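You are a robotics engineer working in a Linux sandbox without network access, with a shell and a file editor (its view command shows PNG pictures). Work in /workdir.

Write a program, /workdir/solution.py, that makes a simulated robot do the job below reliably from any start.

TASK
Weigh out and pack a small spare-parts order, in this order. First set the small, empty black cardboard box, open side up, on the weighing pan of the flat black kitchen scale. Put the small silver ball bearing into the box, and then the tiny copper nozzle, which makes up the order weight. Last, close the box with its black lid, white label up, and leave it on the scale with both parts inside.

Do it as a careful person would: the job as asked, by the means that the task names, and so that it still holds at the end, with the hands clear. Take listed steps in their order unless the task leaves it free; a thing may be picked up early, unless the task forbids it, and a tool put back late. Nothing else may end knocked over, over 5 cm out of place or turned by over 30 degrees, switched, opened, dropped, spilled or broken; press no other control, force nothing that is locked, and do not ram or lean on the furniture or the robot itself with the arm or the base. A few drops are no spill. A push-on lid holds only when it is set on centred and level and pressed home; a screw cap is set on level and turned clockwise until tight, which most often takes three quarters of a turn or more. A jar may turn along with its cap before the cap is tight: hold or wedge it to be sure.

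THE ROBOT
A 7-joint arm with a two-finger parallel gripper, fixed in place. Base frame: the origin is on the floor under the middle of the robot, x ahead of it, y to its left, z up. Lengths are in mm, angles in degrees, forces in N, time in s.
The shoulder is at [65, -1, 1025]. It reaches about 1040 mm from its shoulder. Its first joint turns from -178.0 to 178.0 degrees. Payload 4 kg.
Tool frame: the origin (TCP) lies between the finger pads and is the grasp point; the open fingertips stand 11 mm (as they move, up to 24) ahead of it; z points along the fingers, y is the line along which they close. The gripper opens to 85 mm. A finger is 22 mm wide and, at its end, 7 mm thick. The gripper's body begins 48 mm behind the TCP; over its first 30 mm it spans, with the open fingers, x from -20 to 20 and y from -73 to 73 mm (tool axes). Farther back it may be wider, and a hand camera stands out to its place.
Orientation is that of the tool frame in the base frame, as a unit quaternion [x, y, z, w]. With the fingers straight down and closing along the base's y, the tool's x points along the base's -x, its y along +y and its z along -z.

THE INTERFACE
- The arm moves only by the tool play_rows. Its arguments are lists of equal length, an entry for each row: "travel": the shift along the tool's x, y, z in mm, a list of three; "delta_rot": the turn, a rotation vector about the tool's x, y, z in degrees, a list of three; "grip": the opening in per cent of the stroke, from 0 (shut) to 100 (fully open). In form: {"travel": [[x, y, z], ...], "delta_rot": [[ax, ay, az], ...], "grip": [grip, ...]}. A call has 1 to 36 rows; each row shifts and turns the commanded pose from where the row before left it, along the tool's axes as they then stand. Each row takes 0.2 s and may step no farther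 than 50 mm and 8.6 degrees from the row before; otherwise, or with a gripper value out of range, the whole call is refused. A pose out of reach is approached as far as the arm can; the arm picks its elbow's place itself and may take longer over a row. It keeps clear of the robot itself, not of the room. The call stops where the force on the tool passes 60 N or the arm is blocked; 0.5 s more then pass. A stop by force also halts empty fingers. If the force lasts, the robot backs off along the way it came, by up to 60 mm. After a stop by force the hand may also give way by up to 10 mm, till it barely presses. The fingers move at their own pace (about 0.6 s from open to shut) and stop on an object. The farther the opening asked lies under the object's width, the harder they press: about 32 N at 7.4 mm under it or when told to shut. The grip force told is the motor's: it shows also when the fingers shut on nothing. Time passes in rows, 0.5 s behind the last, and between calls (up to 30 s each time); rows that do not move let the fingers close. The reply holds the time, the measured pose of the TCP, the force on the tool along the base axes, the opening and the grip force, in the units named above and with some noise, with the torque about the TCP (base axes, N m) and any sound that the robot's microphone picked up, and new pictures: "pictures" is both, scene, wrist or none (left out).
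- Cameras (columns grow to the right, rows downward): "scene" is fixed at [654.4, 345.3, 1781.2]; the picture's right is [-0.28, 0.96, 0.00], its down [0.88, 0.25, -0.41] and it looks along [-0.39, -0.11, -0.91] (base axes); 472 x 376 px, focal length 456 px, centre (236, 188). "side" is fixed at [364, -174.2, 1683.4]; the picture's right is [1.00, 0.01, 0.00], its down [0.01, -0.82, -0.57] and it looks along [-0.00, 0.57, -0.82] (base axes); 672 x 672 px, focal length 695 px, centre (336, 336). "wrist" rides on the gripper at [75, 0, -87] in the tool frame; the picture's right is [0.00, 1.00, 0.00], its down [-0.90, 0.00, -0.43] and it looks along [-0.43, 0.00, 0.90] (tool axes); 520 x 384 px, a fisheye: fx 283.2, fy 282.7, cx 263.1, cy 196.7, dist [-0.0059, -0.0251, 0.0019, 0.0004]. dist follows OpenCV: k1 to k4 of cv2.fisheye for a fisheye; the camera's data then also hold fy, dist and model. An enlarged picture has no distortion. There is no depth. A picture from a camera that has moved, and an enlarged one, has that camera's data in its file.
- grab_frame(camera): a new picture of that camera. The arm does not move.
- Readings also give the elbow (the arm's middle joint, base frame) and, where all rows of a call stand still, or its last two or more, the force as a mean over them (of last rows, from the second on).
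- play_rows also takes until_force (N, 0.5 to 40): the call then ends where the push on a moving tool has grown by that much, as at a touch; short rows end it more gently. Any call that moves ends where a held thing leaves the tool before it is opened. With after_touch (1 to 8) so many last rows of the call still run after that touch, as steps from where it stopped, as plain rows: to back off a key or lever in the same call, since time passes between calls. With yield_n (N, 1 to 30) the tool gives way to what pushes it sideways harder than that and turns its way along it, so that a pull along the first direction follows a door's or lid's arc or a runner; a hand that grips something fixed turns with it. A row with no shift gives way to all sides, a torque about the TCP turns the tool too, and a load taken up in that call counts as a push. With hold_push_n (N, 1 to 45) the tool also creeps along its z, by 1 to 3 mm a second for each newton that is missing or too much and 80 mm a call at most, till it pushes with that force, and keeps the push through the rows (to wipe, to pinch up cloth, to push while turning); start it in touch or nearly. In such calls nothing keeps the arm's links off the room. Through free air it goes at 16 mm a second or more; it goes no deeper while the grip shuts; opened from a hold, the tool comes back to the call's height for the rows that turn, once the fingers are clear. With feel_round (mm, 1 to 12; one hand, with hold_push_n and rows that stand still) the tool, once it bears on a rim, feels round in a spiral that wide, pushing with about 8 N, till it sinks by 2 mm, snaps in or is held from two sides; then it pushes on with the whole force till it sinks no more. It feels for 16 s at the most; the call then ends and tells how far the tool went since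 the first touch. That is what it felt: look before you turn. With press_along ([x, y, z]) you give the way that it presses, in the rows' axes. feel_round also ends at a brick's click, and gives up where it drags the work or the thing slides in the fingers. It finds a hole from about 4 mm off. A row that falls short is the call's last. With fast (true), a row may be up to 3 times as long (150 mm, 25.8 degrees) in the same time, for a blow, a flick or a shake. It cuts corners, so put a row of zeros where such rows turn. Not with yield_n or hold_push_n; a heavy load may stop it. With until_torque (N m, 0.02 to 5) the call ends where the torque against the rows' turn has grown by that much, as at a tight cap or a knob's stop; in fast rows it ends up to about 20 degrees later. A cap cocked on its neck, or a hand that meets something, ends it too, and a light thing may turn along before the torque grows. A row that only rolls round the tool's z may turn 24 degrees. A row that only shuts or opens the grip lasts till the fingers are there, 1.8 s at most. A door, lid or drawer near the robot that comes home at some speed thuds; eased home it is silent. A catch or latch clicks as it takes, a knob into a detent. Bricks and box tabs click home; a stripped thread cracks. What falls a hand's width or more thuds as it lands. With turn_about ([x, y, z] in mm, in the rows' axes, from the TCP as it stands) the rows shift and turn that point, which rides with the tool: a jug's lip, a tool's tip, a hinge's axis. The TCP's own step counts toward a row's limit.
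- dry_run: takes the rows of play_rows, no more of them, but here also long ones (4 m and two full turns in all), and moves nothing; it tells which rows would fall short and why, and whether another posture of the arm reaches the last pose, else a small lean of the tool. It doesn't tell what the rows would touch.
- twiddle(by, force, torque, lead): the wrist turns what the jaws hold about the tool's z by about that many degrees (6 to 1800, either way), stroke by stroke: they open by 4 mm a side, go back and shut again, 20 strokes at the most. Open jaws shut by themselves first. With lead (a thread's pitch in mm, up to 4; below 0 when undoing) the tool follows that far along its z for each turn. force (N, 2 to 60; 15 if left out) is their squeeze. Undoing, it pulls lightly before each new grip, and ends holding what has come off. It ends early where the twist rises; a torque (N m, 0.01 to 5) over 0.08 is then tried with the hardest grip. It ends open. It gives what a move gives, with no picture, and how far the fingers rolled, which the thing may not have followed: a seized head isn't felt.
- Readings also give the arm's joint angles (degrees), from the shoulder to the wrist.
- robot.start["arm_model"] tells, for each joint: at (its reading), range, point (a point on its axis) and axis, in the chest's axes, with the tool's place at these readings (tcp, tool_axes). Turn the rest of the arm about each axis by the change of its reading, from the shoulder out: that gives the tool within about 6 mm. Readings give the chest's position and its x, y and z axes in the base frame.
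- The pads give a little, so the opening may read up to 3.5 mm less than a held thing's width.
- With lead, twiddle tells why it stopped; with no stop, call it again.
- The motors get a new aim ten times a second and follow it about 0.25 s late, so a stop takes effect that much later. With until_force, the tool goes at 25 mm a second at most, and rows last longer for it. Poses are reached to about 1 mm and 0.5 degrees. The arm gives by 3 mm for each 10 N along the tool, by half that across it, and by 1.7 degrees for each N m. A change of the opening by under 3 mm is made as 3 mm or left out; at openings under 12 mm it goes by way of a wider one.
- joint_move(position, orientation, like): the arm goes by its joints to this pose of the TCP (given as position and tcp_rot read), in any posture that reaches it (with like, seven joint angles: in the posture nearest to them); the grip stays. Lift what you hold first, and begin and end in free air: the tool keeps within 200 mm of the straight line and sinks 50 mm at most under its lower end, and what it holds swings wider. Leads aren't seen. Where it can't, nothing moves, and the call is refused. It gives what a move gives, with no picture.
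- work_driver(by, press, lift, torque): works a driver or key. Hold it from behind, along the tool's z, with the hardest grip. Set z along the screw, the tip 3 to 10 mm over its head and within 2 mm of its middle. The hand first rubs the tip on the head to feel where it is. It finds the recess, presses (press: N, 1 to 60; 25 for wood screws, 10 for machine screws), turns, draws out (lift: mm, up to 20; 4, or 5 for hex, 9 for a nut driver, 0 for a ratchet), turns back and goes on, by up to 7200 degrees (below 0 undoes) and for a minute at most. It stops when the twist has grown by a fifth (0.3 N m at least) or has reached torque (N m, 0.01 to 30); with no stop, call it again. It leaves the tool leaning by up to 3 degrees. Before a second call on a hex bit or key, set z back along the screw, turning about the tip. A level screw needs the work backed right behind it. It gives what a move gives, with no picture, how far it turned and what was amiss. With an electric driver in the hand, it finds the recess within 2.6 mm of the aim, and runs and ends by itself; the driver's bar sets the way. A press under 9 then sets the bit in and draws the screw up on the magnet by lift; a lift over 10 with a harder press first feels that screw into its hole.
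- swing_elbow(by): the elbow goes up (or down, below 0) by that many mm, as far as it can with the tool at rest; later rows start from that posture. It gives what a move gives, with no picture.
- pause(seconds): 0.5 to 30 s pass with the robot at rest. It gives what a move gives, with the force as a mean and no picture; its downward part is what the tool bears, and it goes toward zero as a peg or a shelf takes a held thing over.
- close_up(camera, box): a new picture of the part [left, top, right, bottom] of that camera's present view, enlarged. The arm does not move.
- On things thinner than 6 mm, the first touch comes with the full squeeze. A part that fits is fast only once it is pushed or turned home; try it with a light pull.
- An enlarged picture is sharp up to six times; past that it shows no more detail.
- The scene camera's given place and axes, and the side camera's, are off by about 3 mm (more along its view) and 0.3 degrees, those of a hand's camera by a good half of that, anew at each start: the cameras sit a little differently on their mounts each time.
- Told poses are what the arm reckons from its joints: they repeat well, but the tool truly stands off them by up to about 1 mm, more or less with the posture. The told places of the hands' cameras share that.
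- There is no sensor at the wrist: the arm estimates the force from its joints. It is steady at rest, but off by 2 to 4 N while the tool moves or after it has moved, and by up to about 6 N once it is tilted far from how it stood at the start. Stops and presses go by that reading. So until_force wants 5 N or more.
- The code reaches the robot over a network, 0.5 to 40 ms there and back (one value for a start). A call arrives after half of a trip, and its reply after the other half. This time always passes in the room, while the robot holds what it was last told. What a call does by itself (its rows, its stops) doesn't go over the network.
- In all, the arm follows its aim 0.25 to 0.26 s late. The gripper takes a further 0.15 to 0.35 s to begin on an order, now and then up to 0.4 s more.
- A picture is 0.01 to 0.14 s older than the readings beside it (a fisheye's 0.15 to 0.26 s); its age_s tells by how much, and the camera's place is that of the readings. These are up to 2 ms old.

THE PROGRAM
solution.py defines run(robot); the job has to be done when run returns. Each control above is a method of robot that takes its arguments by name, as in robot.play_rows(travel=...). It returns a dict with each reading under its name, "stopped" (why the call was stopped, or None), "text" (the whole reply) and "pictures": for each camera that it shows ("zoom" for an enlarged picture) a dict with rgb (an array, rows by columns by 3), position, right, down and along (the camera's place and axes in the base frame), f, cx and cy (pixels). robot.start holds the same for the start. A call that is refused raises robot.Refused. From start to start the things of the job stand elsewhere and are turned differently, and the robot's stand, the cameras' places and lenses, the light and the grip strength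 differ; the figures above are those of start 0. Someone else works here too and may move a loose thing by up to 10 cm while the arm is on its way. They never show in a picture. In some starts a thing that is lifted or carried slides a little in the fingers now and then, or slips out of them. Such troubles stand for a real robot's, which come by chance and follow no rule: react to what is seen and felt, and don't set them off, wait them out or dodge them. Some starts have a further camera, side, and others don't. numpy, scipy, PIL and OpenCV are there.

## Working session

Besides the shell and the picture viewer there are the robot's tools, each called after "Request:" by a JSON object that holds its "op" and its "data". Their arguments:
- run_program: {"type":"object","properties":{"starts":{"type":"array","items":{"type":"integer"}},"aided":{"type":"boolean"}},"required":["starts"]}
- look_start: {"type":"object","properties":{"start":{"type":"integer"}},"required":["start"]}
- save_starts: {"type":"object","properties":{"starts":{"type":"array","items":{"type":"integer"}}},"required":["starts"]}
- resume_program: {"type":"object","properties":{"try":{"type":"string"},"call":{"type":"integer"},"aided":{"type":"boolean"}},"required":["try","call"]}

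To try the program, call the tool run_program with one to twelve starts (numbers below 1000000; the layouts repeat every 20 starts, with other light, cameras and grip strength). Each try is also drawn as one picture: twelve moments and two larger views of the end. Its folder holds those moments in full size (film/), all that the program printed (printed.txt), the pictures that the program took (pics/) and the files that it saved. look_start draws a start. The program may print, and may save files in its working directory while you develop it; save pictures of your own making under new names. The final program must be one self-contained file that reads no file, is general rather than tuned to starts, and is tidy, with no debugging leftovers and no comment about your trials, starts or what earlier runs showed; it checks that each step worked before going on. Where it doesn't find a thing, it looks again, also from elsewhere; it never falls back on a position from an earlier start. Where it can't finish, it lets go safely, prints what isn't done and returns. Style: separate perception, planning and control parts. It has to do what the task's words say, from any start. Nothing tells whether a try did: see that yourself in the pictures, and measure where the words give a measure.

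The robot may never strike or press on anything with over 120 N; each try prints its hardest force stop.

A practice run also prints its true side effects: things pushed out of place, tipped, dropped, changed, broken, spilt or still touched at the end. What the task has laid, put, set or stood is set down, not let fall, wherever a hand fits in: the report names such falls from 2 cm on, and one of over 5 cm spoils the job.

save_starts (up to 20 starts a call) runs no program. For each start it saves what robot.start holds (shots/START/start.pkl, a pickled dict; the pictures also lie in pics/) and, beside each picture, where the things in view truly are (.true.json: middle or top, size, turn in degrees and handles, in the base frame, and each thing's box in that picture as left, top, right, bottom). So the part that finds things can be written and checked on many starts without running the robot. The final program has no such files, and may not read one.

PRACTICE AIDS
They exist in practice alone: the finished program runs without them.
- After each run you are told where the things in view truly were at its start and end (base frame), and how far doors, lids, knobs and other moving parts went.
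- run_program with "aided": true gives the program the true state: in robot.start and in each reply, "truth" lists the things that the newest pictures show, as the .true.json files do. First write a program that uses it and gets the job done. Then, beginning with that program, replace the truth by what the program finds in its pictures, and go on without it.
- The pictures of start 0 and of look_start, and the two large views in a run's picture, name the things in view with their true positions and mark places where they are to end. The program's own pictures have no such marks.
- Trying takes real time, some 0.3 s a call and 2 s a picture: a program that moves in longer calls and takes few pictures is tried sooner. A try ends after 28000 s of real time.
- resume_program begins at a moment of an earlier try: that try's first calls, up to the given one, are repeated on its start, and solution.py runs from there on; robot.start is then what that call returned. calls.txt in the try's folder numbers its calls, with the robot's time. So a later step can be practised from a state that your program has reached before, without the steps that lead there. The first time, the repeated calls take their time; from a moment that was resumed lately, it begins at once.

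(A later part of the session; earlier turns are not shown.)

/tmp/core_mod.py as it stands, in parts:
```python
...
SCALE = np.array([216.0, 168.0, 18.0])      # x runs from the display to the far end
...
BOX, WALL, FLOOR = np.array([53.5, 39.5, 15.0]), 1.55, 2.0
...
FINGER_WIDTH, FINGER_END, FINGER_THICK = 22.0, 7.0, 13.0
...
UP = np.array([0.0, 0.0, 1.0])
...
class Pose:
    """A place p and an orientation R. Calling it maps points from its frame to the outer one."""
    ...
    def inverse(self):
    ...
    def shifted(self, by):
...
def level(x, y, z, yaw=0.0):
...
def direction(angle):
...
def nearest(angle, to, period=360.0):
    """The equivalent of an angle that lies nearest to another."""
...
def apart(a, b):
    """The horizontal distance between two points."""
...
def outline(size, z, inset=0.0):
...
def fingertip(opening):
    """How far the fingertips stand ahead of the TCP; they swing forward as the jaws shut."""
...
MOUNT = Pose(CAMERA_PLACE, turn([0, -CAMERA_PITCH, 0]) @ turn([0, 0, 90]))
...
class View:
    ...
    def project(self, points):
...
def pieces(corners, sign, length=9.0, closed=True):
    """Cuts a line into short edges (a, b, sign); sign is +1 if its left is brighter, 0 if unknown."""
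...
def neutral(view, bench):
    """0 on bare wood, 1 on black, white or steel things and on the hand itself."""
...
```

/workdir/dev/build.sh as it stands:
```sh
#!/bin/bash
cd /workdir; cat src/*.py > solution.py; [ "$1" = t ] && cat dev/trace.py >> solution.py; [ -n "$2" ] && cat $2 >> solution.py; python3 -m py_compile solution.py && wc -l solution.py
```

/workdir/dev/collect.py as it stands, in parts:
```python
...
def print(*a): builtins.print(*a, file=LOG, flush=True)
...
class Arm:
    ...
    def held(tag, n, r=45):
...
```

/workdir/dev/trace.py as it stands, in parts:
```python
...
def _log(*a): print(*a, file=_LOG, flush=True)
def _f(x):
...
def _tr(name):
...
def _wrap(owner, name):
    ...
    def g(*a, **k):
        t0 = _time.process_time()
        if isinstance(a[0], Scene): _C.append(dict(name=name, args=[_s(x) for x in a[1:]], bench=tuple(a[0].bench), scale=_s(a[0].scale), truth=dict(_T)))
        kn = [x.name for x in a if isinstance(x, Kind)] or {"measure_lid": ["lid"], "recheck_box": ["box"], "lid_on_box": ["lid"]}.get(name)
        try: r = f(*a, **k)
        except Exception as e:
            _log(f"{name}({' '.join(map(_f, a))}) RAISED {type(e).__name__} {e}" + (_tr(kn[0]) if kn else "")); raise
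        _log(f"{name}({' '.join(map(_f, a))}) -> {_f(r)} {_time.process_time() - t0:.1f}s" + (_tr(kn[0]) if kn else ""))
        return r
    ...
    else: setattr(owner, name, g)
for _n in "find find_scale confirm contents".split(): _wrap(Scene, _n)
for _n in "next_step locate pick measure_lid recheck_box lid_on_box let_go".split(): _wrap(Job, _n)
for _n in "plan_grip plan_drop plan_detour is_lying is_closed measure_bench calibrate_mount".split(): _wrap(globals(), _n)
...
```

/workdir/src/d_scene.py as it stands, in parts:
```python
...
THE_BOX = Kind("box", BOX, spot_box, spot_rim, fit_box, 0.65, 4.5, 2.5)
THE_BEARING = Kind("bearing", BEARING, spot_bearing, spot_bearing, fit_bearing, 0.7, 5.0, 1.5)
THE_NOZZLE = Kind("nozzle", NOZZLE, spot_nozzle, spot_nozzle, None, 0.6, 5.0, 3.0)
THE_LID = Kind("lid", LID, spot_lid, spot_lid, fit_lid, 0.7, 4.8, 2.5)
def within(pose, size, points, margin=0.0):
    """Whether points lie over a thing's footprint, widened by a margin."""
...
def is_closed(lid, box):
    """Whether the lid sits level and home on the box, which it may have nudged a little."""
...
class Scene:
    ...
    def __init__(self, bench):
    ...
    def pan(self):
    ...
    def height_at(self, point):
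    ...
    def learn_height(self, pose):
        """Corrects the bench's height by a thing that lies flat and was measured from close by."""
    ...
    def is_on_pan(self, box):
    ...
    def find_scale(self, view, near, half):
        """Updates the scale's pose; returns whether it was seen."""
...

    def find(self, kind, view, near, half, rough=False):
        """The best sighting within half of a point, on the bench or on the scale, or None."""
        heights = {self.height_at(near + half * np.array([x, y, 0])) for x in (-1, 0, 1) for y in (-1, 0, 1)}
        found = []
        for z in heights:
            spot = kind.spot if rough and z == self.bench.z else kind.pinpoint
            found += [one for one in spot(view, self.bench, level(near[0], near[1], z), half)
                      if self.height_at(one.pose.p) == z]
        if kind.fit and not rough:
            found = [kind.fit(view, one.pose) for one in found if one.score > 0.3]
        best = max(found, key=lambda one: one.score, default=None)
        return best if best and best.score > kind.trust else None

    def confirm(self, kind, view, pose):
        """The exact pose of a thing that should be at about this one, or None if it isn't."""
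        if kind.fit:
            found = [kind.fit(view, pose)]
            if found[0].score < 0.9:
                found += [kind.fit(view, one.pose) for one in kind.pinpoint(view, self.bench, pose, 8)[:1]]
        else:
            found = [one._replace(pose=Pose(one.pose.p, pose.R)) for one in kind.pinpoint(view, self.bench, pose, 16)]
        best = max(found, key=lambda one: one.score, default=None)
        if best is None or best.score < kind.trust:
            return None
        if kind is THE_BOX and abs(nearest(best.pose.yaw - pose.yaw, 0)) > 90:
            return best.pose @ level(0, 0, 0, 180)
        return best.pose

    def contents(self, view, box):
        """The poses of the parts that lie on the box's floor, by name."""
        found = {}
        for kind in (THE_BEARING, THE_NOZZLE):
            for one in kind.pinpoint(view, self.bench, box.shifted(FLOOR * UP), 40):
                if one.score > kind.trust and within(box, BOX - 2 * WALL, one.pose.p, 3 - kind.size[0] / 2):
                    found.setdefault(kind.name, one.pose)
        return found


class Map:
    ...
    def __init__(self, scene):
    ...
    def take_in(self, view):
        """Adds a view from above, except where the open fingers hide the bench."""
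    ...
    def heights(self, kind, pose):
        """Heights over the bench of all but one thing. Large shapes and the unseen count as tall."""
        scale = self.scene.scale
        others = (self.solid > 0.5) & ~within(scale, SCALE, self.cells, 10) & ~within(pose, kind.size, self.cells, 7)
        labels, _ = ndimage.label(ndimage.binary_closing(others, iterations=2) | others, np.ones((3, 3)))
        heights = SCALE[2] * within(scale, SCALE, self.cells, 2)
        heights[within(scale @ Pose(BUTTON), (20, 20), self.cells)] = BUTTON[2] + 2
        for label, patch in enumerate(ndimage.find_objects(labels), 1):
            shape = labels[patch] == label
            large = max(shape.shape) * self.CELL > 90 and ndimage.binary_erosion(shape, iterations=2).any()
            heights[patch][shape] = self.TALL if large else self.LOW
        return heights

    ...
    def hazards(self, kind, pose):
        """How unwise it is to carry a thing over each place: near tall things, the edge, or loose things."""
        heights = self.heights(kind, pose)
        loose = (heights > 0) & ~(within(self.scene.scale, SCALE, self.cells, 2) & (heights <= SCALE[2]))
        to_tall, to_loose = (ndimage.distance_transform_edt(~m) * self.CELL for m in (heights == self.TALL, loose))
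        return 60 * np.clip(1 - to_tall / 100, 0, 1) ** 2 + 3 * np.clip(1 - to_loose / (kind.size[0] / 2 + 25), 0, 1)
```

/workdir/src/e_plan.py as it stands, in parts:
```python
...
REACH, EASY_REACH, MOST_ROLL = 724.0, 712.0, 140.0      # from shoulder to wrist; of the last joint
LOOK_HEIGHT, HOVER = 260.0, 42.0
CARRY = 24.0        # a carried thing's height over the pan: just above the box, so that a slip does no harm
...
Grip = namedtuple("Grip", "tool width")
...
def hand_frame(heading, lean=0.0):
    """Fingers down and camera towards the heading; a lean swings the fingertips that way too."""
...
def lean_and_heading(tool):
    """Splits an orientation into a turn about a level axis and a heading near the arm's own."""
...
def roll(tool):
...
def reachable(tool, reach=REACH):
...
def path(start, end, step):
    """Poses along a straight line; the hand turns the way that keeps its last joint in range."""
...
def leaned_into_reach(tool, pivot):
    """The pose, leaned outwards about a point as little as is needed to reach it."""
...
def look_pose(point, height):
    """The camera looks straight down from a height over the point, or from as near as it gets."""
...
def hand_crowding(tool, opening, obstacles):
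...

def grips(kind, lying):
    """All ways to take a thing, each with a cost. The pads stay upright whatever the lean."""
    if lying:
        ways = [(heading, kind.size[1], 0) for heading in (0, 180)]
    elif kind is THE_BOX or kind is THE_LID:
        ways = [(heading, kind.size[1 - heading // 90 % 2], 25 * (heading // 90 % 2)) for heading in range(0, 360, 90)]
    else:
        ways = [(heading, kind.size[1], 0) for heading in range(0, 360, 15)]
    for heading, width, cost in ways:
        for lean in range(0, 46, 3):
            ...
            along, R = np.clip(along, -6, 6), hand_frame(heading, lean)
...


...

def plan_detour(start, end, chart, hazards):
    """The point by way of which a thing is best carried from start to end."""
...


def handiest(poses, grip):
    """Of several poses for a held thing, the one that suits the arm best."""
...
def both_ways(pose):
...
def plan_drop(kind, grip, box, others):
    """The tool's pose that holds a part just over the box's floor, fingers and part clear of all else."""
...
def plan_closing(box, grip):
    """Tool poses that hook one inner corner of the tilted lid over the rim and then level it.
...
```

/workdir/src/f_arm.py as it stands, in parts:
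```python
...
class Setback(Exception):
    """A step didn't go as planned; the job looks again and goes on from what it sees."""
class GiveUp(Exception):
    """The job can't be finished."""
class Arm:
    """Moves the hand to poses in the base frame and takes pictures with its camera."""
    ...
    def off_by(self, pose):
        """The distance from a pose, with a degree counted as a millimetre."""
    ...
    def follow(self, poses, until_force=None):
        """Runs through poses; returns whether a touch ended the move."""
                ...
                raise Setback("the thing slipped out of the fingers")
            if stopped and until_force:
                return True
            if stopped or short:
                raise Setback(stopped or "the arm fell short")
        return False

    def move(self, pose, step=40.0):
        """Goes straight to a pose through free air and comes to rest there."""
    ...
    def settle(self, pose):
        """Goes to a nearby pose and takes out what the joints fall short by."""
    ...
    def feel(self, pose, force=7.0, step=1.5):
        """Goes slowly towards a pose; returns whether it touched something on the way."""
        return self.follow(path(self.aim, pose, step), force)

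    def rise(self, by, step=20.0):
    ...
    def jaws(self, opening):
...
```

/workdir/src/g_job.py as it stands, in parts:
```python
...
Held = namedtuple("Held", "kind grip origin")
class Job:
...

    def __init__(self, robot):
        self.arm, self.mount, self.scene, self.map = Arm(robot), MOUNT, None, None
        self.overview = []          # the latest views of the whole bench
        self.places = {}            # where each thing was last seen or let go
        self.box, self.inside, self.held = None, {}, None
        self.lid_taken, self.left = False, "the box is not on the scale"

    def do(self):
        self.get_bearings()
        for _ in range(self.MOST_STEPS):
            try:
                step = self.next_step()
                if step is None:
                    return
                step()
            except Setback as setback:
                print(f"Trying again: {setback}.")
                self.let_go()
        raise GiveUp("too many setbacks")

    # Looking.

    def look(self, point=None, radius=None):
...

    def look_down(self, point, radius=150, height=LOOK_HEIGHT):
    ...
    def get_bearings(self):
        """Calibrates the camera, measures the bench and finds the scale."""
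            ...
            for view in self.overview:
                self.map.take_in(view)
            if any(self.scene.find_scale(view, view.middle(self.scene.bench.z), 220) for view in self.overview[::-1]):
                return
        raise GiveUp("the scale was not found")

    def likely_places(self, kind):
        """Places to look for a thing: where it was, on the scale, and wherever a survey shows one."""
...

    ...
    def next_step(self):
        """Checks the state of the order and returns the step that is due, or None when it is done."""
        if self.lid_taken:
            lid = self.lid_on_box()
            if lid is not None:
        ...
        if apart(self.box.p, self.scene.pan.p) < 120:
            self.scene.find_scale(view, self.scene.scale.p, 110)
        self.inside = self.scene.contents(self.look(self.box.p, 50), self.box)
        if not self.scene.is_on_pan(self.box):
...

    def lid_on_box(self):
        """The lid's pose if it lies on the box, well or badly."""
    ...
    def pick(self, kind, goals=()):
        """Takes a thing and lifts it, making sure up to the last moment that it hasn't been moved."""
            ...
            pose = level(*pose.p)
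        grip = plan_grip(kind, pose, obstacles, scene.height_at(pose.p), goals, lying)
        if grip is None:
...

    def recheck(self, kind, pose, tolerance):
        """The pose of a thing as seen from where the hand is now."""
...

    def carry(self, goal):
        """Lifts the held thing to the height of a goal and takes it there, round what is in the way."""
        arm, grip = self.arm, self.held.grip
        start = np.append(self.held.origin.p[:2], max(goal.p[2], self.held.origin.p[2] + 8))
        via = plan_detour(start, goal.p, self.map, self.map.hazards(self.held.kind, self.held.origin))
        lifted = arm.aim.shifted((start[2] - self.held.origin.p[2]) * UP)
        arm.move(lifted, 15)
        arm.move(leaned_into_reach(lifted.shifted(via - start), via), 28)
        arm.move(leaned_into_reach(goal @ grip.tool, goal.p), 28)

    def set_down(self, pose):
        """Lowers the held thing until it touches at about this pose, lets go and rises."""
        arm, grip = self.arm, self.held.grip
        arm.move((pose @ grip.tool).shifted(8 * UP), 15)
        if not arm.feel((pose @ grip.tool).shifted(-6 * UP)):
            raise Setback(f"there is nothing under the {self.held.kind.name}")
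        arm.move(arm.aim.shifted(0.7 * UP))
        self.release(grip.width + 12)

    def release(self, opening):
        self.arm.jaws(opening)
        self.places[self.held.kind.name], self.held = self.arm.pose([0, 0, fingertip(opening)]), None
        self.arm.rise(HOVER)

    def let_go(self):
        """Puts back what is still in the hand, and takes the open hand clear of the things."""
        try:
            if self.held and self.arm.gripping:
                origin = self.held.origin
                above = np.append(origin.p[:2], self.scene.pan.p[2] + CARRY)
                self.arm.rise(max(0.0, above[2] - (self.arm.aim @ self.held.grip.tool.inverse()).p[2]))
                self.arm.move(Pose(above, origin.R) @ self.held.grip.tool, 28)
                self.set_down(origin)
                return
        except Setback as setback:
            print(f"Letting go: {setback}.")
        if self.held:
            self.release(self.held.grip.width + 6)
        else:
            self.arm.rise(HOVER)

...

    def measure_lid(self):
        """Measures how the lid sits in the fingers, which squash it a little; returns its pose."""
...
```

View /workdir/v/a.png

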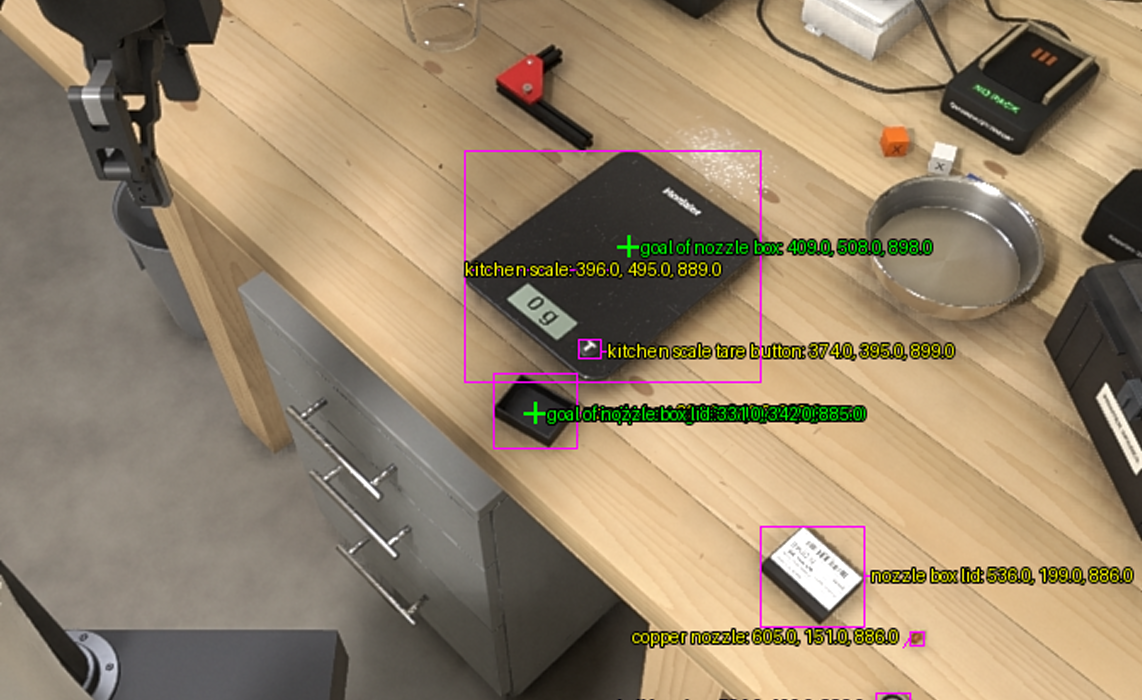

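```bash
cd /workdir && python3 - <<'E'
def sub(p,*pairs):
    s=open(p).read()
    for a,b in zip(pairs[::2],pairs[1::2]):
        assert s.count(a)==1,(p,a,s.count(a)); s=s.replace(a,b)
    open(p,'w').write(s)
sub('src/f_arm.py',
'''            if stopped and until_force:
                return True
            if stopped or short:
                raise Setback(stopped or "the arm fell short")
        return False
''','''            if (stopped or short) and not until_force:
                raise Setback(stopped or "the arm fell short")
            if stopped or short:
                return True
        return False
''',
'''        return self.follow(path(self.aim, pose, step), force)
''','''        touched = self.follow(path(self.aim, pose, step), force) or self.off_by(pose) > 3.5
        if touched:
            self.aim = self.pose
        return touched
''')
sub('src/d_scene.py',
'0.7, 5.0, 1.5)','0.7, 7.5, 1.5)',
'''    def find(self, kind, view, near, half, rough=False):''','''    def scale_is_in_place(self, view):
        """Whether the scale's edges ahead of the hand, which may hold something, are where they were."""
        inside, outside = (self.scale([a for a, _, _ in pieces(outline(SCALE, SCALE[2], inset), 0, 0.05 * (SCALE[0] - 2 * inset))]) for inset in (10, -10))
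        return True

    def find(self, kind, view, near, half, rough=False):''')
E
python3 - <<'E'
import re
p='/workdir/src/d_scene.py'; s=open(p).read()
i=s.index('    def scale_is_in_place'); j=s.index('    def find(self, kind')
s=s[:i]+'''    def scale_is_in_place(self, view):
        """Whether those edges of the scale that lie ahead of the hand are where they were."""
        slab, steps = neutral(view, self.bench), []
        for a, b, _ in pieces(self.scale(outline(SCALE, SCALE[2])), 0):
            inwards = 12 * np.cross(UP, b - a) / np.linalg.norm(b - a)
            pixels = np.round(view.project(np.array([a + inwards, a - inwards]))).astype(int)
            if view.tool.inverse()(a)[0] > 25 and (pixels >= 0).all() and (pixels < slab.shape[::-1]).all():
                steps.append(slab[pixels[0, 1], pixels[0, 0]] - slab[pixels[1, 1], pixels[1, 0]] > 0.5)
        return sum(steps) >= 0.65 * len(steps)

'''+s[j:]
s=s.replace('''                if one.score > kind.trust and within(box''','''                if one.score > 0.55 and within(box''')
s=s.replace('''        heights = SCALE[2] * within(scale, SCALE, self.cells, 2)
''','''        heights = SCALE[2] * (within(scale, SCALE, self.cells, 1) | (solid & ~others))
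''').replace('''        others = (self.solid > 0.5) & ~within(scale, SCALE, self.cells, 10) & ~within(pose, kind.size, self.cells, 7)
''','''        solid = (self.solid > 0.5) & ~within(pose, kind.size, self.cells, 7)
        others = solid & ~within(scale, SCALE, self.cells, 10)
''').replace("within(self.scene.scale, SCALE, self.cells, 2) & (heights <= SCALE[2])","within(self.scene.scale, SCALE, self.cells, 10) & (heights <= SCALE[2])")
s+='''
    def free_place(self, kind, pose):
        """The place nearest to a thing's own where it has bare bench all round."""
        room = ndimage.distance_transform_edt(self.heights(kind, pose) == 0) * self.CELL
        cost = np.linalg.norm((self.cells - pose.p)[..., :2], axis=-1) + 20 * np.clip(70 - room, 0, None)
        return self.cells.reshape(-1, 3)[np.argmin(cost)] + self.scene.bench.z * UP
'''
open(p,'w').write(s)

p='/workdir/src/e_plan.py'; s=open(p).read()
i=s.index('def grips('); j=s.index('def plan_detour')
s=s[:i]+'''def leanings(kind, heading, width, shift, lying):
    """One way to take a thing, with the hand leaning ever more; the pads stay upright.

    The small parts are held towards the pads' edge: the nozzle where the camera sees it,
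    and either of them towards the corner that dips when the hand leans.
    """
    for lean in range(0, 46, 3):
        along = {THE_NOZZLE.name: 5 - lean / 3, THE_BEARING.name: -lean / 3}.get(kind.name, 0)
        along, R = np.clip(along + shift, -7, 7), hand_frame(heading, lean)
        height = (1.0 if lying else kind.clear) + (FINGER_WIDTH / 2 - 3 + along) * np.sin(np.radians(lean))
        yield Grip(Pose(height * UP - R @ [along, 0, fingertip(width)], R), width), lean


def plan_grip(kind, pose, obstacles, floor, goals, lying, failed):
    """The cheapest grip that the arm reaches, here and with the thing at one of the goals.

    failed lists tool poses from which a grip has come to nothing; these are not repeated.
    """
    def feasible(grip):
        tool = pose @ grip.tool
        return (reachable(tool, EASY_REACH) and reachable(tool.shifted(HOVER * UP))
                and (not goals or any(reachable(goal @ grip.tool) for goal in goals)))

    obstacles = obstacles[obstacles[:, 2] > floor + 3]
    boxy = kind is THE_BOX or kind is THE_LID
    options = []
    for heading in range(0, 360, 180 if lying else 90 if boxy else 15):
        lengthwise = boxy and heading % 180 != 0
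        for shift in (0, -6, 6):
            ways = leanings(kind, heading, kind.size[0 if lengthwise else 1], shift, lying)
            grip, lean = next((way for way in ways if feasible(way[0])), (None, 0))
            if grip:
                tool = pose @ grip.tool
                repeats = sum(apart(tool.p, old.p) < 4 and abs(nearest(tool.yaw - old.yaw, 0, 180)) < 25 for old in failed)
                cost = lean + abs(shift) + 25 * lengthwise + 0.05 * roll(tool) + 60 * repeats
                options.append((cost + hand_crowding(tool, grip.width + 12, obstacles), grip))
    if not options:
        return None
    best = min(options, key=lambda option: option[0])[1]
    tips = (pose @ best.tool)(outline([FINGER_WIDTH - 6, best.width + 2 * FINGER_END], fingertip(best.width)))
    return best._replace(tool=best.tool.shifted(max(0.0, floor + 1 - tips[:, 2].min()) * UP))


'''+s[j:]
open(p,'w').write(s)

p='/workdir/src/g_job.py'; s=open(p).read()
i=s.index('    def __init__(self, robot):'); j=s.index('    # Looking.')
s=s[:i]+'''    def __init__(self, robot):
        self.arm, self.mount, self.scene, self.map = Arm(robot), MOUNT, None, None
        self.overview = []          # the latest views of the whole bench
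        self.places = {}            # where each thing was last seen or let go
        self.failed_grips = []
        self.box, self.inside, self.held = None, {}, None
        self.lid_taken, self.left = False, "the box is not on the scale"

    def do(self):
        for _ in range(self.MOST_STEPS):
            try:
                step = self.next_step()
                if step is None:
                    return self.arm.move(look_pose(self.box.p, LOOK_HEIGHT + 60))
                step()
            except Setback as setback:
                print(f"Trying again: {setback}.")
                self.let_go()
        raise GiveUp("too many setbacks")

'''+s[j:]
s=s.replace('''        if self.lid_taken:
            lid = self.lid_on_box()''','''        if self.scene is None:
            return self.get_bearings
        if self.lid_taken:
            lid = self.lid_on_box()''')
s=s.replace('''            self.scene.find_scale(view, self.scene.scale.p, 110)
''','''            self.map.take_in(view)
            self.locate_scale(view)
''')
s=s.replace('''    def likely_places(self, kind):''','''    def locate_scale(self, view=None):
        """Updates the scale's pose, from the given view if that shows it."""
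        near = self.scene.scale.p
        if not (view and self.scene.find_scale(view, near, 110)):
            view = self.look_down(near, 230, 380)
            self.map.take_in(view)
            if not self.scene.find_scale(view, near, 130):
                self.get_bearings()

    def likely_places(self, kind):''')
i=s.index('        grip = plan_grip(kind'); j=s.index('    def recheck(self')
s=s[:i]+'''        grip = plan_grip(kind, pose, obstacles, scene.height_at(pose.p), goals, lying, self.failed_grips)
        if grip is None:
            raise GiveUp(f"the {kind.name} is out of reach")
        arm.asked = grip.width + 12
        arm.move((pose @ grip.tool).shifted(HOVER * UP))
        self.failed_grips.append(pose @ grip.tool)
        pose = self.recheck(kind, pose, 6)
        arm.settle((pose @ grip.tool).shifted(20 * UP))
        if arm.feel(pose @ grip.tool, 9, 4) and arm.off_by(pose @ grip.tool) > 4:
            raise Setback(f"the fingers met something on the way to the {kind.name}")
        pose = self.recheck(kind, pose, 4)
        scene.learn_height(pose)
        arm.settle(pose @ grip.tool)
        if not arm.grip(grip.width - kind.squeeze):
            raise Setback(f"the fingers missed the {kind.name}")
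        self.failed_grips.pop()
        self.held = Held(kind, grip, pose)

'''+s[j:]
i=s.index('    def carry(self'); j=s.index('    def measure_lid')
s=s[:i]+'''    def carry(self, goal):
        """Lifts the held thing to the height of a goal and takes it there, round what is in the way."""
        arm, (kind, grip, origin) = self.arm, self.held
        thing = arm.aim @ grip.tool.inverse()
        lift = max(0.0, goal.p[2] - thing(outline(kind.size, 0))[:, 2].min())
        start = thing.p + lift * UP
        arm.rise(lift, 15)
        if apart(start, goal.p) > 80:
            via = plan_detour(start, goal.p, self.map, self.map.hazards(kind, origin))
            arm.move(leaned_into_reach(arm.aim.shifted(via - start), via), 28)
        arm.move(leaned_into_reach(goal @ grip.tool, goal.p), 28)

    def set_down(self, pose):
        """Lowers the held thing until it touches at about this pose, lets go and rises."""
        arm, grip = self.arm, self.held.grip
        tool = leaned_into_reach(pose @ grip.tool, pose.p)
        arm.move(tool.shifted(9 * UP), 15)
        if not arm.feel(tool.shifted(-10 * UP)):
            raise Setback(f"there is nothing under the {self.held.kind.name}")
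        arm.move(arm.aim.shifted(0.7 * UP))
        self.release(grip.width + 12)

    def release(self, opening):
        self.arm.jaws(opening)
        self.places[self.held.kind.name], self.held = self.arm.pose([0, 0, fingertip(opening)]), None
        self.arm.rise(HOVER)

    def put_aside(self):
        """Sets the held thing down on a free place on the bench."""
        kind, grip, origin = self.held
        place = self.map.free_place(kind, origin)
        pose = handiest([level(*place, yaw) for yaw in range(0, 360, 30)], grip)
        self.carry(pose.shifted((SCALE[2] + CARRY) * UP))
        self.set_down(pose)

    def let_go(self):
        """Puts aside what is still in the hand, and takes the open hand clear of the things."""
        try:
            if self.held and self.arm.gripping:
                return self.put_aside()
        except Setback as setback:
            print(f"Letting go: {setback}.")
        if self.held:
            self.release(self.held.grip.width + 6)
        else:
            self.arm.rise(HOVER)

    def bring_to_box(self, plan):
        """Carries the held thing to just short of the box, from where the camera sees into that.

        plan gives the tool's pose at the box. Goes on when the box is where it was last seen.
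        """
        for _ in range(3):
            before, tool = self.box, plan()
            short = self.box.p - 65 * direction(lean_and_heading(tool)[1]) + CARRY * UP
            self.carry(Pose(short, tool.R @ self.held.grip.tool.R.T))
            view = self.look(before.p + BOX[2] / 2 * UP, 60)
            box = self.scene.confirm(THE_BOX, view, before, 30)
            if box is None or not self.scene.is_on_pan(box):
                break
            self.box, self.inside = box, self.scene.contents(view, box)
            if apart(box.p, before.p) < 3:
                return
        raise Setback("the box has moved")

    # The steps.

    def set_box(self):
        self.pick(THE_BOX, both_ways(self.scene.pan.shifted(12 * UP)))
        goal = handiest(both_ways(self.scene.pan), self.held.grip)
        self.carry(goal.shifted((CARRY if self.held.origin.p[2] > goal.p[2] - 5 else 12) * UP))
        if not self.scene.scale_is_in_place(self.look(goal.p + 30 * direction(self.arm.pose.yaw), 130)):
            self.put_aside()
            return self.locate_scale()
        self.set_down(goal)

    def put_in(self, kind):
        def plan():
            others = [pose for name, pose in self.inside.items() if name != kind.name]
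            return plan_drop(kind, self.held.grip, self.box, others)

        arm = self.arm
        self.pick(kind)
        self.bring_to_box(plan)
        tool = plan()
        arm.move(leaned_into_reach(tool.shifted((CARRY - 6) * UP), tool.p), 25)
        arm.settle(tool.shifted(14 * UP))
        box = fit_box(self.look(self.box.p + BOX[2] / 2 * UP, 45), self.box)
        if box.score < 0.5 or apart(box.pose.p, self.box.p) > 3:
            raise Setback("the box has moved")
        if arm.feel(tool) and arm.pose.p[2] > tool.p[2] + 8:
            raise Setback(f"the {kind.name} met something over the box")
        self.release(self.held.grip.width + 3)

    def close_box(self):
        def plan():
            return handiest(both_ways(self.box.shifted(CARRY * UP)), self.held.grip) @ self.held.grip.tool

        arm, self.lid_taken = self.arm, True
        self.pick(THE_LID, both_ways(self.box.shifted(CARRY * UP)))
        for _ in range(3):
            self.bring_to_box(plan)
            if len(self.inside) < 2:
                raise Setback("a part is missing from the box")
            self.measure_lid()
            arm.move(plan_closing(self.box, self.held.grip)[0].shifted(3 * UP), 25)
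            self.measure_lid()
            above, hooking, home = plan_closing(self.box, self.held.grip)
            arm.settle(above)
            arm.follow(hooking)
            arm.feel(home.shifted(-12 * UP), 12, 1)
            if is_closed(self.measure_lid(), self.box):
                arm.move(arm.aim.shifted(0.7 * UP))
                return self.release(self.held.grip.width + 12)
        raise Setback("the lid doesn't go on")

'''+s[j:]
open(p,'w').write(s)

p='/workdir/src/d_scene.py'; s=open(p).read()
s=s.replace('def confirm(self, kind, view, pose):','def confirm(self, kind, view, pose, half=8):').replace("kind.pinpoint(view, self.bench, pose, 8)[:1]]","kind.pinpoint(view, self.bench, pose, half)[:3]]")
open(p,'w').write(s)
p='/workdir/dev/trace.py'; s=open(p).read()
s=s.replace('"find find_scale confirm contents"','"find find_scale confirm contents scale_is_in_place"').replace("measure_lid recheck_box lid_on_box let_go","measure_lid bring_to_box lid_on_box let_go put_aside")
s=s.replace('''_V = []
''','''_fb = fit_box
def fit_box(view, guess):
    r = _fb(view, guess); _log(f"fit_box({_f(view)} {_f(guess)}) -> {_f(r)}" + _tr("box")); return r
_V = []
''').replace('"recheck_box": ["box"]','"bring_to_box": ["box"]')
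open(p,'w').write(s)
E
dev/build.sh t
```

```text
1287 solution.py
```

Request:
{"op": "run_program", "data": {"starts": [13,14,15,16,17,18,19], "aided": true}}

```text
start 13: the program ran to its end; ended at 195 s after 143 calls; force stops 0; side effects: none; picture: runs/012_start13/film.png
truly, at the start (base frame, mm): nozzle box middle [579.0, 362.0, 887.0], turned -46.0 degrees; kitchen scale pan top [479.0, 508.0, 898.0], turned -45.0 degrees; ball bearing middle [687.0, 289.0, 883.0], turned -55.0 degrees; copper nozzle middle [489.0, 350.0, 886.0], turned -72.0 degrees; nozzle box lid middle [698.0, 195.0, 886.0], turned 123.0 degrees; kitchen scale tare button middle [445.0, 395.0, 899.0], slid to -0.0 (shut 0.0, open 2.0); kitchen scale middle [466.0, 495.0, 889.0], turned -45.0 degrees
truly, at the end (base frame, mm): nozzle box middle [481.0, 510.0, 905.0], turned 44.0 degrees; kitchen scale pan top [479.0, 508.0, 898.0], turned -45.0 degrees; ball bearing middle [483.0, 505.0, 903.0], turned 82.0 degrees; copper nozzle middle [489.0, 521.0, 906.0], turned -76.0 degrees; nozzle box lid middle [481.0, 511.0, 908.0], turned -136.0 degrees; kitchen scale middle [466.0, 495.0, 889.0], turned -45.0 degrees; kitchen scale tare button middle [445.0, 395.0, 899.0], slid to -0.0 (shut 0.0, open 2.0); frame corner screw middle [387.0, 702.0, 902.0], turned to 0.0 degrees (shut 0.0, open 1440.0); frame corner middle [425.0, 708.0, 889.0], turned -45.0 degrees; steel parts dish middle [756.0, 495.0, 901.0], turned -45.0 degrees; orange test cube middle [735.0, 644.0, 890.0], turned 5.0 degrees; white test cube middle [776.0, 621.0, 890.0], turned -20.0 degrees; blue test cube middle [795.0, 580.0, 890.0], turned -45.0 degrees; glass wash jar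 middle [297.0, 820.0, 925.0], turned -45.0 degrees; filament dryer dial middle [547.0, 873.0, 923.0], turned to 0.0 degrees (shut 0.0, open 180.0); spares case latch middle [839.0, 301.0, 965.0], slid to 0.0 (shut 0.0, open 26.0)
truly, parts that move: kitchen scale tare button slides from 0 (shut) to 2 (open) mm: -0 at the start, -0 to -0 on the way, -0 at the end; spares case latch slides from 0 (shut) to 26 (open) mm: 0 at the start, 0 to 0 on the way, 0 at the end; spares case lid turns from 0 (shut) to 96 (open) degrees: -0 at the start, -0 to -0 on the way, -0 at the end; frame corner screw turns from 0 (shut) to 1440 (open) degrees: 0 at the start, 0 to 0 on the way, 0 at the end; filament dryer dial turns from 0 (shut) to 180 (open) degrees: 0 at the start, 0 to 0 on the way, 0 at the end
Trying again: the thing slipped out of the fingers.
Done: the box stands closed on the scale with the bearing and the nozzle in it.

start 14: the program ran to its end; ended at 183 s after 131 calls; force stops 0; side effects: none; picture: runs/012_start14/film.png
truly, at the start (base frame, mm): nozzle box middle [548.0, 572.0, 887.0], turned 87.0 degrees; kitchen scale pan top [409.0, 508.0, 898.0], turned -45.0 degrees; ball bearing middle [527.0, 212.0, 883.0], turned 37.0 degrees; copper nozzle middle [496.0, 275.0, 886.0], turned 168.0 degrees; nozzle box lid middle [641.0, 42.0, 886.0], turned -68.0 degrees; kitchen scale tare button middle [374.0, 395.0, 899.0], slid to -0.0 (shut 0.0, open 2.0); kitchen scale middle [396.0, 495.0, 889.0], turned -45.0 degrees; frame corner screw middle [317.0, 702.0, 902.0], turned to 0.0 degrees (shut 0.0, open 1440.0)
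truly, at the end (base frame, mm): nozzle box middle [407.0, 509.0, 905.0], turned 45.0 degrees; kitchen scale pan top [409.0, 508.0, 898.0], turned -45.0 degrees; ball bearing middle [409.0, 503.0, 903.0], turned 142.0 degrees; copper nozzle middle [415.0, 520.0, 906.0], turned 164.0 degrees; nozzle box lid middle [407.0, 509.0, 908.0], turned -135.0 degrees; kitchen scale middle [396.0, 495.0, 889.0], turned -45.0 degrees; kitchen scale tare button middle [374.0, 395.0, 899.0], slid to -0.0 (shut 0.0, open 2.0); frame corner screw middle [317.0, 702.0, 902.0], turned to 0.0 degrees (shut 0.0, open 1440.0); frame corner middle [354.0, 708.0, 889.0], turned -45.0 degrees; steel parts dish middle [686.0, 495.0, 901.0], turned -45.0 degrees; orange test cube middle [664.0, 644.0, 890.0], turned 5.0 degrees; white test cube middle [705.0, 621.0, 890.0], turned -20.0 degrees; blue test cube middle [724.0, 580.0, 890.0], turned -45.0 degrees; glass wash jar middle [226.0, 820.0, 925.0], turned -45.0 degrees; filament dryer dial middle [476.0, 873.0, 923.0], turned to 0.0 degrees (shut 0.0, open 180.0); spares case latch middle [768.0, 301.0, 965.0], slid to 0.0 (shut 0.0, open 26.0)
truly, parts that move: kitchen scale tare button slides from 0 (shut) to 2 (open) mm: -0 at the start, -0 to -0 on the way, -0 at the end; frame corner screw turns from 0 (shut) to 1440 (open) degrees: 0 at the start, 0 to 0 on the way, 0 at the end; spares case latch slides from 0 (shut) to 26 (open) mm: 0 at the start, 0 to 0 on the way, 0 at the end; spares case lid turns from 0 (shut) to 96 (open) degrees: -0 at the start, -0 to -0 on the way, -0 at the end; filament dryer dial turns from 0 (shut) to 180 (open) degrees: 0 at the start, 0 to 0 on the way, 0 at the end; printer door turns from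 0 (shut) to 100 (open) degrees: 57.1 at the start, 57.1 to 57.1 on the way, 57.1 at the end
Done: the box stands closed on the scale with the bearing and the nozzle in it.

start 15: the program ran to its end; ended at 185 s after 135 calls; force stops 0; side effects: none; picture: runs/012_start15/film.png
truly, at the start (base frame, mm): nozzle box middle [441.0, 320.0, 887.0], turned -54.0 degrees; kitchen scale pan top [409.0, 508.0, 898.0], turned -45.0 degrees; ball bearing middle [568.0, 437.0, 883.0], turned 65.0 degrees; copper nozzle middle [576.0, 298.0, 886.0], turned -69.0 degrees; nozzle box lid middle [558.0, 241.0, 886.0], turned 68.0 degrees; kitchen scale tare button middle [374.0, 395.0, 899.0], slid to -0.0 (shut 0.0, open 2.0); kitchen scale middle [396.0, 495.0, 889.0], turned -45.0 degrees
truly, at the end (base frame, mm): nozzle box middle [408.0, 518.0, 905.0], turned -135.0 degrees; kitchen scale pan top [409.0, 508.0, 898.0], turned -45.0 degrees; ball bearing middle [409.0, 511.0, 903.0], turned 141.0 degrees; copper nozzle middle [418.0, 529.0, 906.0], turned -75.0 degrees; nozzle box lid middle [408.0, 518.0, 908.0], turned 45.0 degrees; kitchen scale middle [396.0, 495.0, 889.0], turned -45.0 degrees; kitchen scale tare button middle [374.0, 395.0, 899.0], slid to -0.0 (shut 0.0, open 2.0); frame corner screw middle [317.0, 702.0, 902.0], turned to 0.0 degrees (shut 0.0, open 1440.0); frame corner middle [354.0, 708.0, 889.0], turned -45.0 degrees; steel parts dish middle [686.0, 495.0, 901.0], turned -45.0 degrees; orange test cube middle [664.0, 644.0, 890.0], turned 5.0 degrees; white test cube middle [705.0, 621.0, 890.0], turned -20.0 degrees; blue test cube middle [724.0, 580.0, 890.0], turned -45.0 degrees; glass wash jar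 middle [226.0, 820.0, 925.0], turned -45.0 degrees; filament dryer dial middle [476.0, 873.0, 923.0], turned to 0.0 degrees (shut 0.0, open 180.0); spares case latch middle [768.0, 301.0, 965.0], slid to 0.0 (shut 0.0, open 26.0)
truly, parts that move: kitchen scale tare button slides from 0 (shut) to 2 (open) mm: -0 at the start, -0 to -0 on the way, -0 at the end; spares case latch slides from 0 (shut) to 26 (open) mm: 0 at the start, 0 to 0 on the way, 0 at the end; spares case lid turns from 0 (shut) to 96 (open) degrees: -0 at the start, -0 to -0 on the way, -0 at the end; frame corner screw turns from 0 (shut) to 1440 (open) degrees: 0 at the start, 0 to 0 on the way, 0 at the end; filament dryer dial turns from 0 (shut) to 180 (open) degrees: 0 at the start, 0 to 0 on the way, 0 at the end
Done: the box stands closed on the scale with the bearing and the nozzle in it.

start 16: the program ran to its end; ended at 196 s after 142 calls; force stops 0; side effects: none; picture: runs/012_start16/film.png
truly, at the start (base frame, mm): nozzle box middle [553.0, 392.0, 887.0], turned 161.0 degrees; kitchen scale pan top [373.0, 472.0, 898.0], turned -45.0 degrees; ball bearing middle [597.0, 339.0, 883.0], turned -130.0 degrees; copper nozzle middle [503.0, 146.0, 886.0], turned 160.0 degrees; nozzle box lid middle [264.0, 320.0, 886.0], turned 1.0 degrees; kitchen scale tare button middle [339.0, 360.0, 899.0], slid to -0.0 (shut 0.0, open 2.0); kitchen scale middle [361.0, 460.0, 889.0], turned -45.0 degrees
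truly, at the end (base frame, mm): nozzle box middle [373.0, 474.0, 905.0], turned 46.0 degrees; kitchen scale pan top [373.0, 472.0, 898.0], turned -45.0 degrees; ball bearing middle [374.0, 469.0, 903.0], turned -22.0 degrees; copper nozzle middle [383.0, 484.0, 903.0], turned -134.0 degrees; nozzle box lid middle [374.0, 474.0, 908.0], turned 45.0 degrees; kitchen scale middle [361.0, 460.0, 889.0], turned -45.0 degrees; kitchen scale tare button middle [339.0, 360.0, 899.0], slid to -0.0 (shut 0.0, open 2.0); frame corner screw middle [281.0, 666.0, 902.0], turned to 0.0 degrees (shut 0.0, open 1440.0); frame corner middle [319.0, 673.0, 889.0], turned -45.0 degrees; steel parts dish middle [651.0, 460.0, 901.0], turned -45.0 degrees; orange test cube middle [629.0, 608.0, 890.0], turned 5.0 degrees; white test cube middle [670.0, 585.0, 890.0], turned -20.0 degrees; blue test cube middle [689.0, 544.0, 890.0], turned -45.0 degrees; glass wash jar middle [191.0, 785.0, 925.0], turned -45.0 degrees; spares case latch middle [733.0, 266.0, 965.0], slid to 0.0 (shut 0.0, open 26.0); filament dryer dial middle [441.0, 837.0, 923.0], turned to 0.0 degrees (shut 0.0, open 180.0)
truly, parts that move: kitchen scale tare button slides from 0 (shut) to 2 (open) mm: -0 at the start, -0 to -0 on the way, -0 at the end; spares case latch slides from 0 (shut) to 26 (open) mm: 0 at the start, 0 to 0 on the way, 0 at the end; spares case lid turns from 0 (shut) to 96 (open) degrees: -0 at the start, -0 to -0 on the way, -0 at the end; frame corner screw turns from 0 (shut) to 1440 (open) degrees: 0 at the start, 0 to 0 on the way, 0 at the end; filament dryer dial turns from 0 (shut) to 180 (open) degrees: 0 at the start, 0 to 0 on the way, 0 at the end; printer door turns from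 0 (shut) to 100 (open) degrees: 57.1 at the start, 57.1 to 57.1 on the way, 57.1 at the end; printer menu dial turns from 0 (shut) to 240 (open) degrees: 0 at the start, 0 to 0 on the way, 0 at the end
Trying again: the box has moved.
Done: the box stands closed on the scale with the bearing and the nozzle in it.

start 17: the program ran to its end; ended at 189 s after 138 calls; force stops 0; side effects: none; picture: runs/012_start17/film.png
truly, at the start (base frame, mm): nozzle box middle [533.0, 393.0, 887.0], turned -21.0 degrees; kitchen scale pan top [444.0, 543.0, 898.0], turned -45.0 degrees; ball bearing middle [467.0, 376.0, 883.0], turned 96.0 degrees; copper nozzle middle [623.0, 227.0, 886.0], turned -137.0 degrees; nozzle box lid middle [598.0, 180.0, 886.0], turned 40.0 degrees
truly, at the end (base frame, mm): nozzle box middle [445.0, 548.0, 905.0], turned 46.0 degrees; kitchen scale pan top [444.0, 543.0, 898.0], turned -45.0 degrees; ball bearing middle [446.0, 542.0, 903.0], turned 176.0 degrees; copper nozzle middle [454.0, 560.0, 906.0], turned -132.0 degrees; nozzle box lid middle [445.0, 548.0, 908.0], turned 46.0 degrees; kitchen scale middle [431.0, 531.0, 889.0], turned -45.0 degrees; kitchen scale tare button middle [409.0, 431.0, 899.0], slid to -0.0 (shut 0.0, open 2.0); frame corner screw middle [352.0, 737.0, 902.0], turned to 0.0 degrees (shut 0.0, open 1440.0); frame corner middle [389.0, 744.0, 889.0], turned -45.0 degrees; steel parts dish middle [721.0, 531.0, 901.0], turned -45.0 degrees; orange test cube middle [700.0, 679.0, 890.0], turned 5.0 degrees; white test cube middle [741.0, 656.0, 890.0], turned -20.0 degrees; blue test cube middle [759.0, 615.0, 890.0], turned -45.0 degrees; glass wash jar middle [261.0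, 856.0, 925.0], turned -45.0 degrees; filament dryer dial middle [512.0, 908.0, 923.0], turned to 0.0 degrees (shut 0.0, open 180.0); spares case latch middle [803.0, 337.0, 965.0], slid to 0.0 (shut 0.0, open 26.0)
truly, parts that move: spares case latch slides from 0 (shut) to 26 (open) mm: 0 at the start, 0 to 0 on the way, 0 at the end; spares case lid turns from 0 (shut) to 96 (open) degrees: -0 at the start, -0 to -0 on the way, -0 at the end; kitchen scale tare button slides from 0 (shut) to 2 (open) mm: -0 at the start, -0 to -0 on the way, -0 at the end; frame corner screw turns from 0 (shut) to 1440 (open) degrees: 0 at the start, 0 to 0 on the way, 0 at the end; filament dryer dial turns from 0 (shut) to 180 (open) degrees: 0 at the start, 0 to 0 on the way, 0 at the end
Trying again: the bearing has moved.
Done: the box stands closed on the scale with the bearing and the nozzle in it.

start 18: the program ran to its end; ended at 184 s after 129 calls; force stops 0; side effects: none; picture: runs/012_start18/film.png
truly, at the start (base frame, mm): nozzle box middle [569.0, 561.0, 887.0], turned -65.0 degrees; kitchen scale pan top [409.0, 508.0, 898.0], turned -45.0 degrees; ball bearing middle [644.0, 395.0, 883.0], turned 56.0 degrees; copper nozzle middle [595.0, 207.0, 886.0], turned 66.0 degrees; nozzle box lid middle [588.0, 120.0, 886.0], turned -46.0 degrees; kitchen scale tare button middle [374.0, 395.0, 899.0], slid to -0.0 (shut 0.0, open 2.0); kitchen scale middle [396.0, 495.0, 889.0], turned -45.0 degrees; spares case latch middle [768.0, 301.0, 965.0], slid to 0.0 (shut 0.0, open 26.0)
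truly, at the end (base frame, mm): nozzle box middle [408.0, 509.0, 905.0], turned 45.0 degrees; kitchen scale pan top [409.0, 508.0, 898.0], turned -45.0 degrees; ball bearing middle [409.0, 504.0, 903.0], turned 145.0 degrees; copper nozzle middle [416.0, 519.0, 906.0], turned 90.0 degrees; nozzle box lid middle [408.0, 510.0, 908.0], turned 45.0 degrees; kitchen scale middle [396.0, 495.0, 889.0], turned -45.0 degrees; kitchen scale tare button middle [374.0, 395.0, 899.0], slid to -0.0 (shut 0.0, open 2.0); frame corner screw middle [317.0, 701.0, 902.0], turned to 0.0 degrees (shut 0.0, open 1440.0); frame corner middle [354.0, 708.0, 889.0], turned -45.0 degrees; steel parts dish middle [686.0, 495.0, 901.0], turned -45.0 degrees; orange test cube middle [665.0, 643.0, 890.0], turned 5.0 degrees; white test cube middle [706.0, 621.0, 890.0], turned -20.0 degrees; blue test cube middle [724.0, 580.0, 890.0], turned -45.0 degrees; glass wash jar middle [226.0, 820.0, 925.0], turned -45.0 degrees; filament dryer dial middle [477.0, 873.0, 923.0], turned to 0.0 degrees (shut 0.0, open 180.0); spares case latch middle [768.0, 301.0, 965.0], slid to 0.0 (shut 0.0, open 26.0)
truly, parts that move: kitchen scale tare button slides from 0 (shut) to 2 (open) mm: -0 at the start, -0 to -0 on the way, -0 at the end; spares case latch slides from 0 (shut) to 26 (open) mm: 0 at the start, 0 to 0 on the way, 0 at the end; spares case lid turns from 0 (shut) to 96 (open) degrees: -0 at the start, -0 to -0 on the way, -0 at the end; frame corner screw turns from 0 (shut) to 1440 (open) degrees: 0 at the start, 0 to 0 on the way, 0 at the end; filament dryer dial turns from 0 (shut) to 180 (open) degrees: 0 at the start, 0 to 0 on the way, 0 at the end
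Done: the box stands closed on the scale with the bearing and the nozzle in it.

start 19: the program ran to its end; ended at 194 s after 135 calls; force stops 0; side effects: none; picture: runs/012_start19/film.png
truly, at the start (base frame, mm): nozzle box middle [599.0, 322.0, 887.0], turned 25.0 degrees; kitchen scale pan top [444.0, 472.0, 898.0], turned -45.0 degrees; ball bearing middle [661.0, 111.0, 883.0], turned 81.0 degrees; copper nozzle middle [577.0, 122.0, 886.0], turned -52.0 degrees; nozzle box lid middle [445.0, 189.0, 886.0], turned -38.0 degrees
truly, at the end (base frame, mm): nozzle box middle [443.0, 474.0, 905.0], turned 45.0 degrees; kitchen scale pan top [444.0, 472.0, 898.0], turned -45.0 degrees; ball bearing middle [444.0, 467.0, 903.0], turned -161.0 degrees; copper nozzle middle [452.0, 485.0, 906.0], turned -14.0 degrees; nozzle box lid middle [444.0, 474.0, 908.0], turned 45.0 degrees; kitchen scale middle [431.0, 460.0, 889.0], turned -45.0 degrees; kitchen scale tare button middle [409.0, 360.0, 899.0], slid to -0.0 (shut 0.0, open 2.0); frame corner screw middle [352.0, 666.0, 902.0], turned to 0.0 degrees (shut 0.0, open 1440.0); frame corner middle [390.0, 673.0, 889.0], turned -45.0 degrees; steel parts dish middle [721.0, 460.0, 901.0], turned -45.0 degrees; orange test cube middle [700.0, 608.0, 890.0], turned 5.0 degrees; white test cube middle [741.0, 585.0, 890.0], turned -20.0 degrees; blue test cube middle [759.0, 544.0, 890.0], turned -45.0 degrees; glass wash jar middle [262.0, 785.0, 925.0], turned -45.0 degrees; filament dryer dial middle [512.0, 837.0, 923.0], turned to 0.0 degrees (shut 0.0, open 180.0); spares case latch middle [803.0, 266.0, 965.0], slid to 0.0 (shut 0.0, open 26.0)
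truly, parts that move: kitchen scale tare button slides from 0 (shut) to 2 (open) mm: -0 at the start, -0 to -0 on the way, -0 at the end; spares case latch slides from 0 (shut) to 26 (open) mm: 0 at the start, 0 to 0 on the way, 0 at the end; spares case lid turns from 0 (shut) to 96 (open) degrees: -0 at the start, -0 to -0 on the way, -0 at the end; frame corner screw turns from 0 (shut) to 1440 (open) degrees: 0 at the start, 0 to 0 on the way, 0 at the end; filament dryer dial turns from 0 (shut) to 180 (open) degrees: 0 at the start, 0 to 0 on the way, 0 at the end
Trying again: the box has moved.
Done: the box stands closed on the scale with the bearing and the nozzle in it.
```

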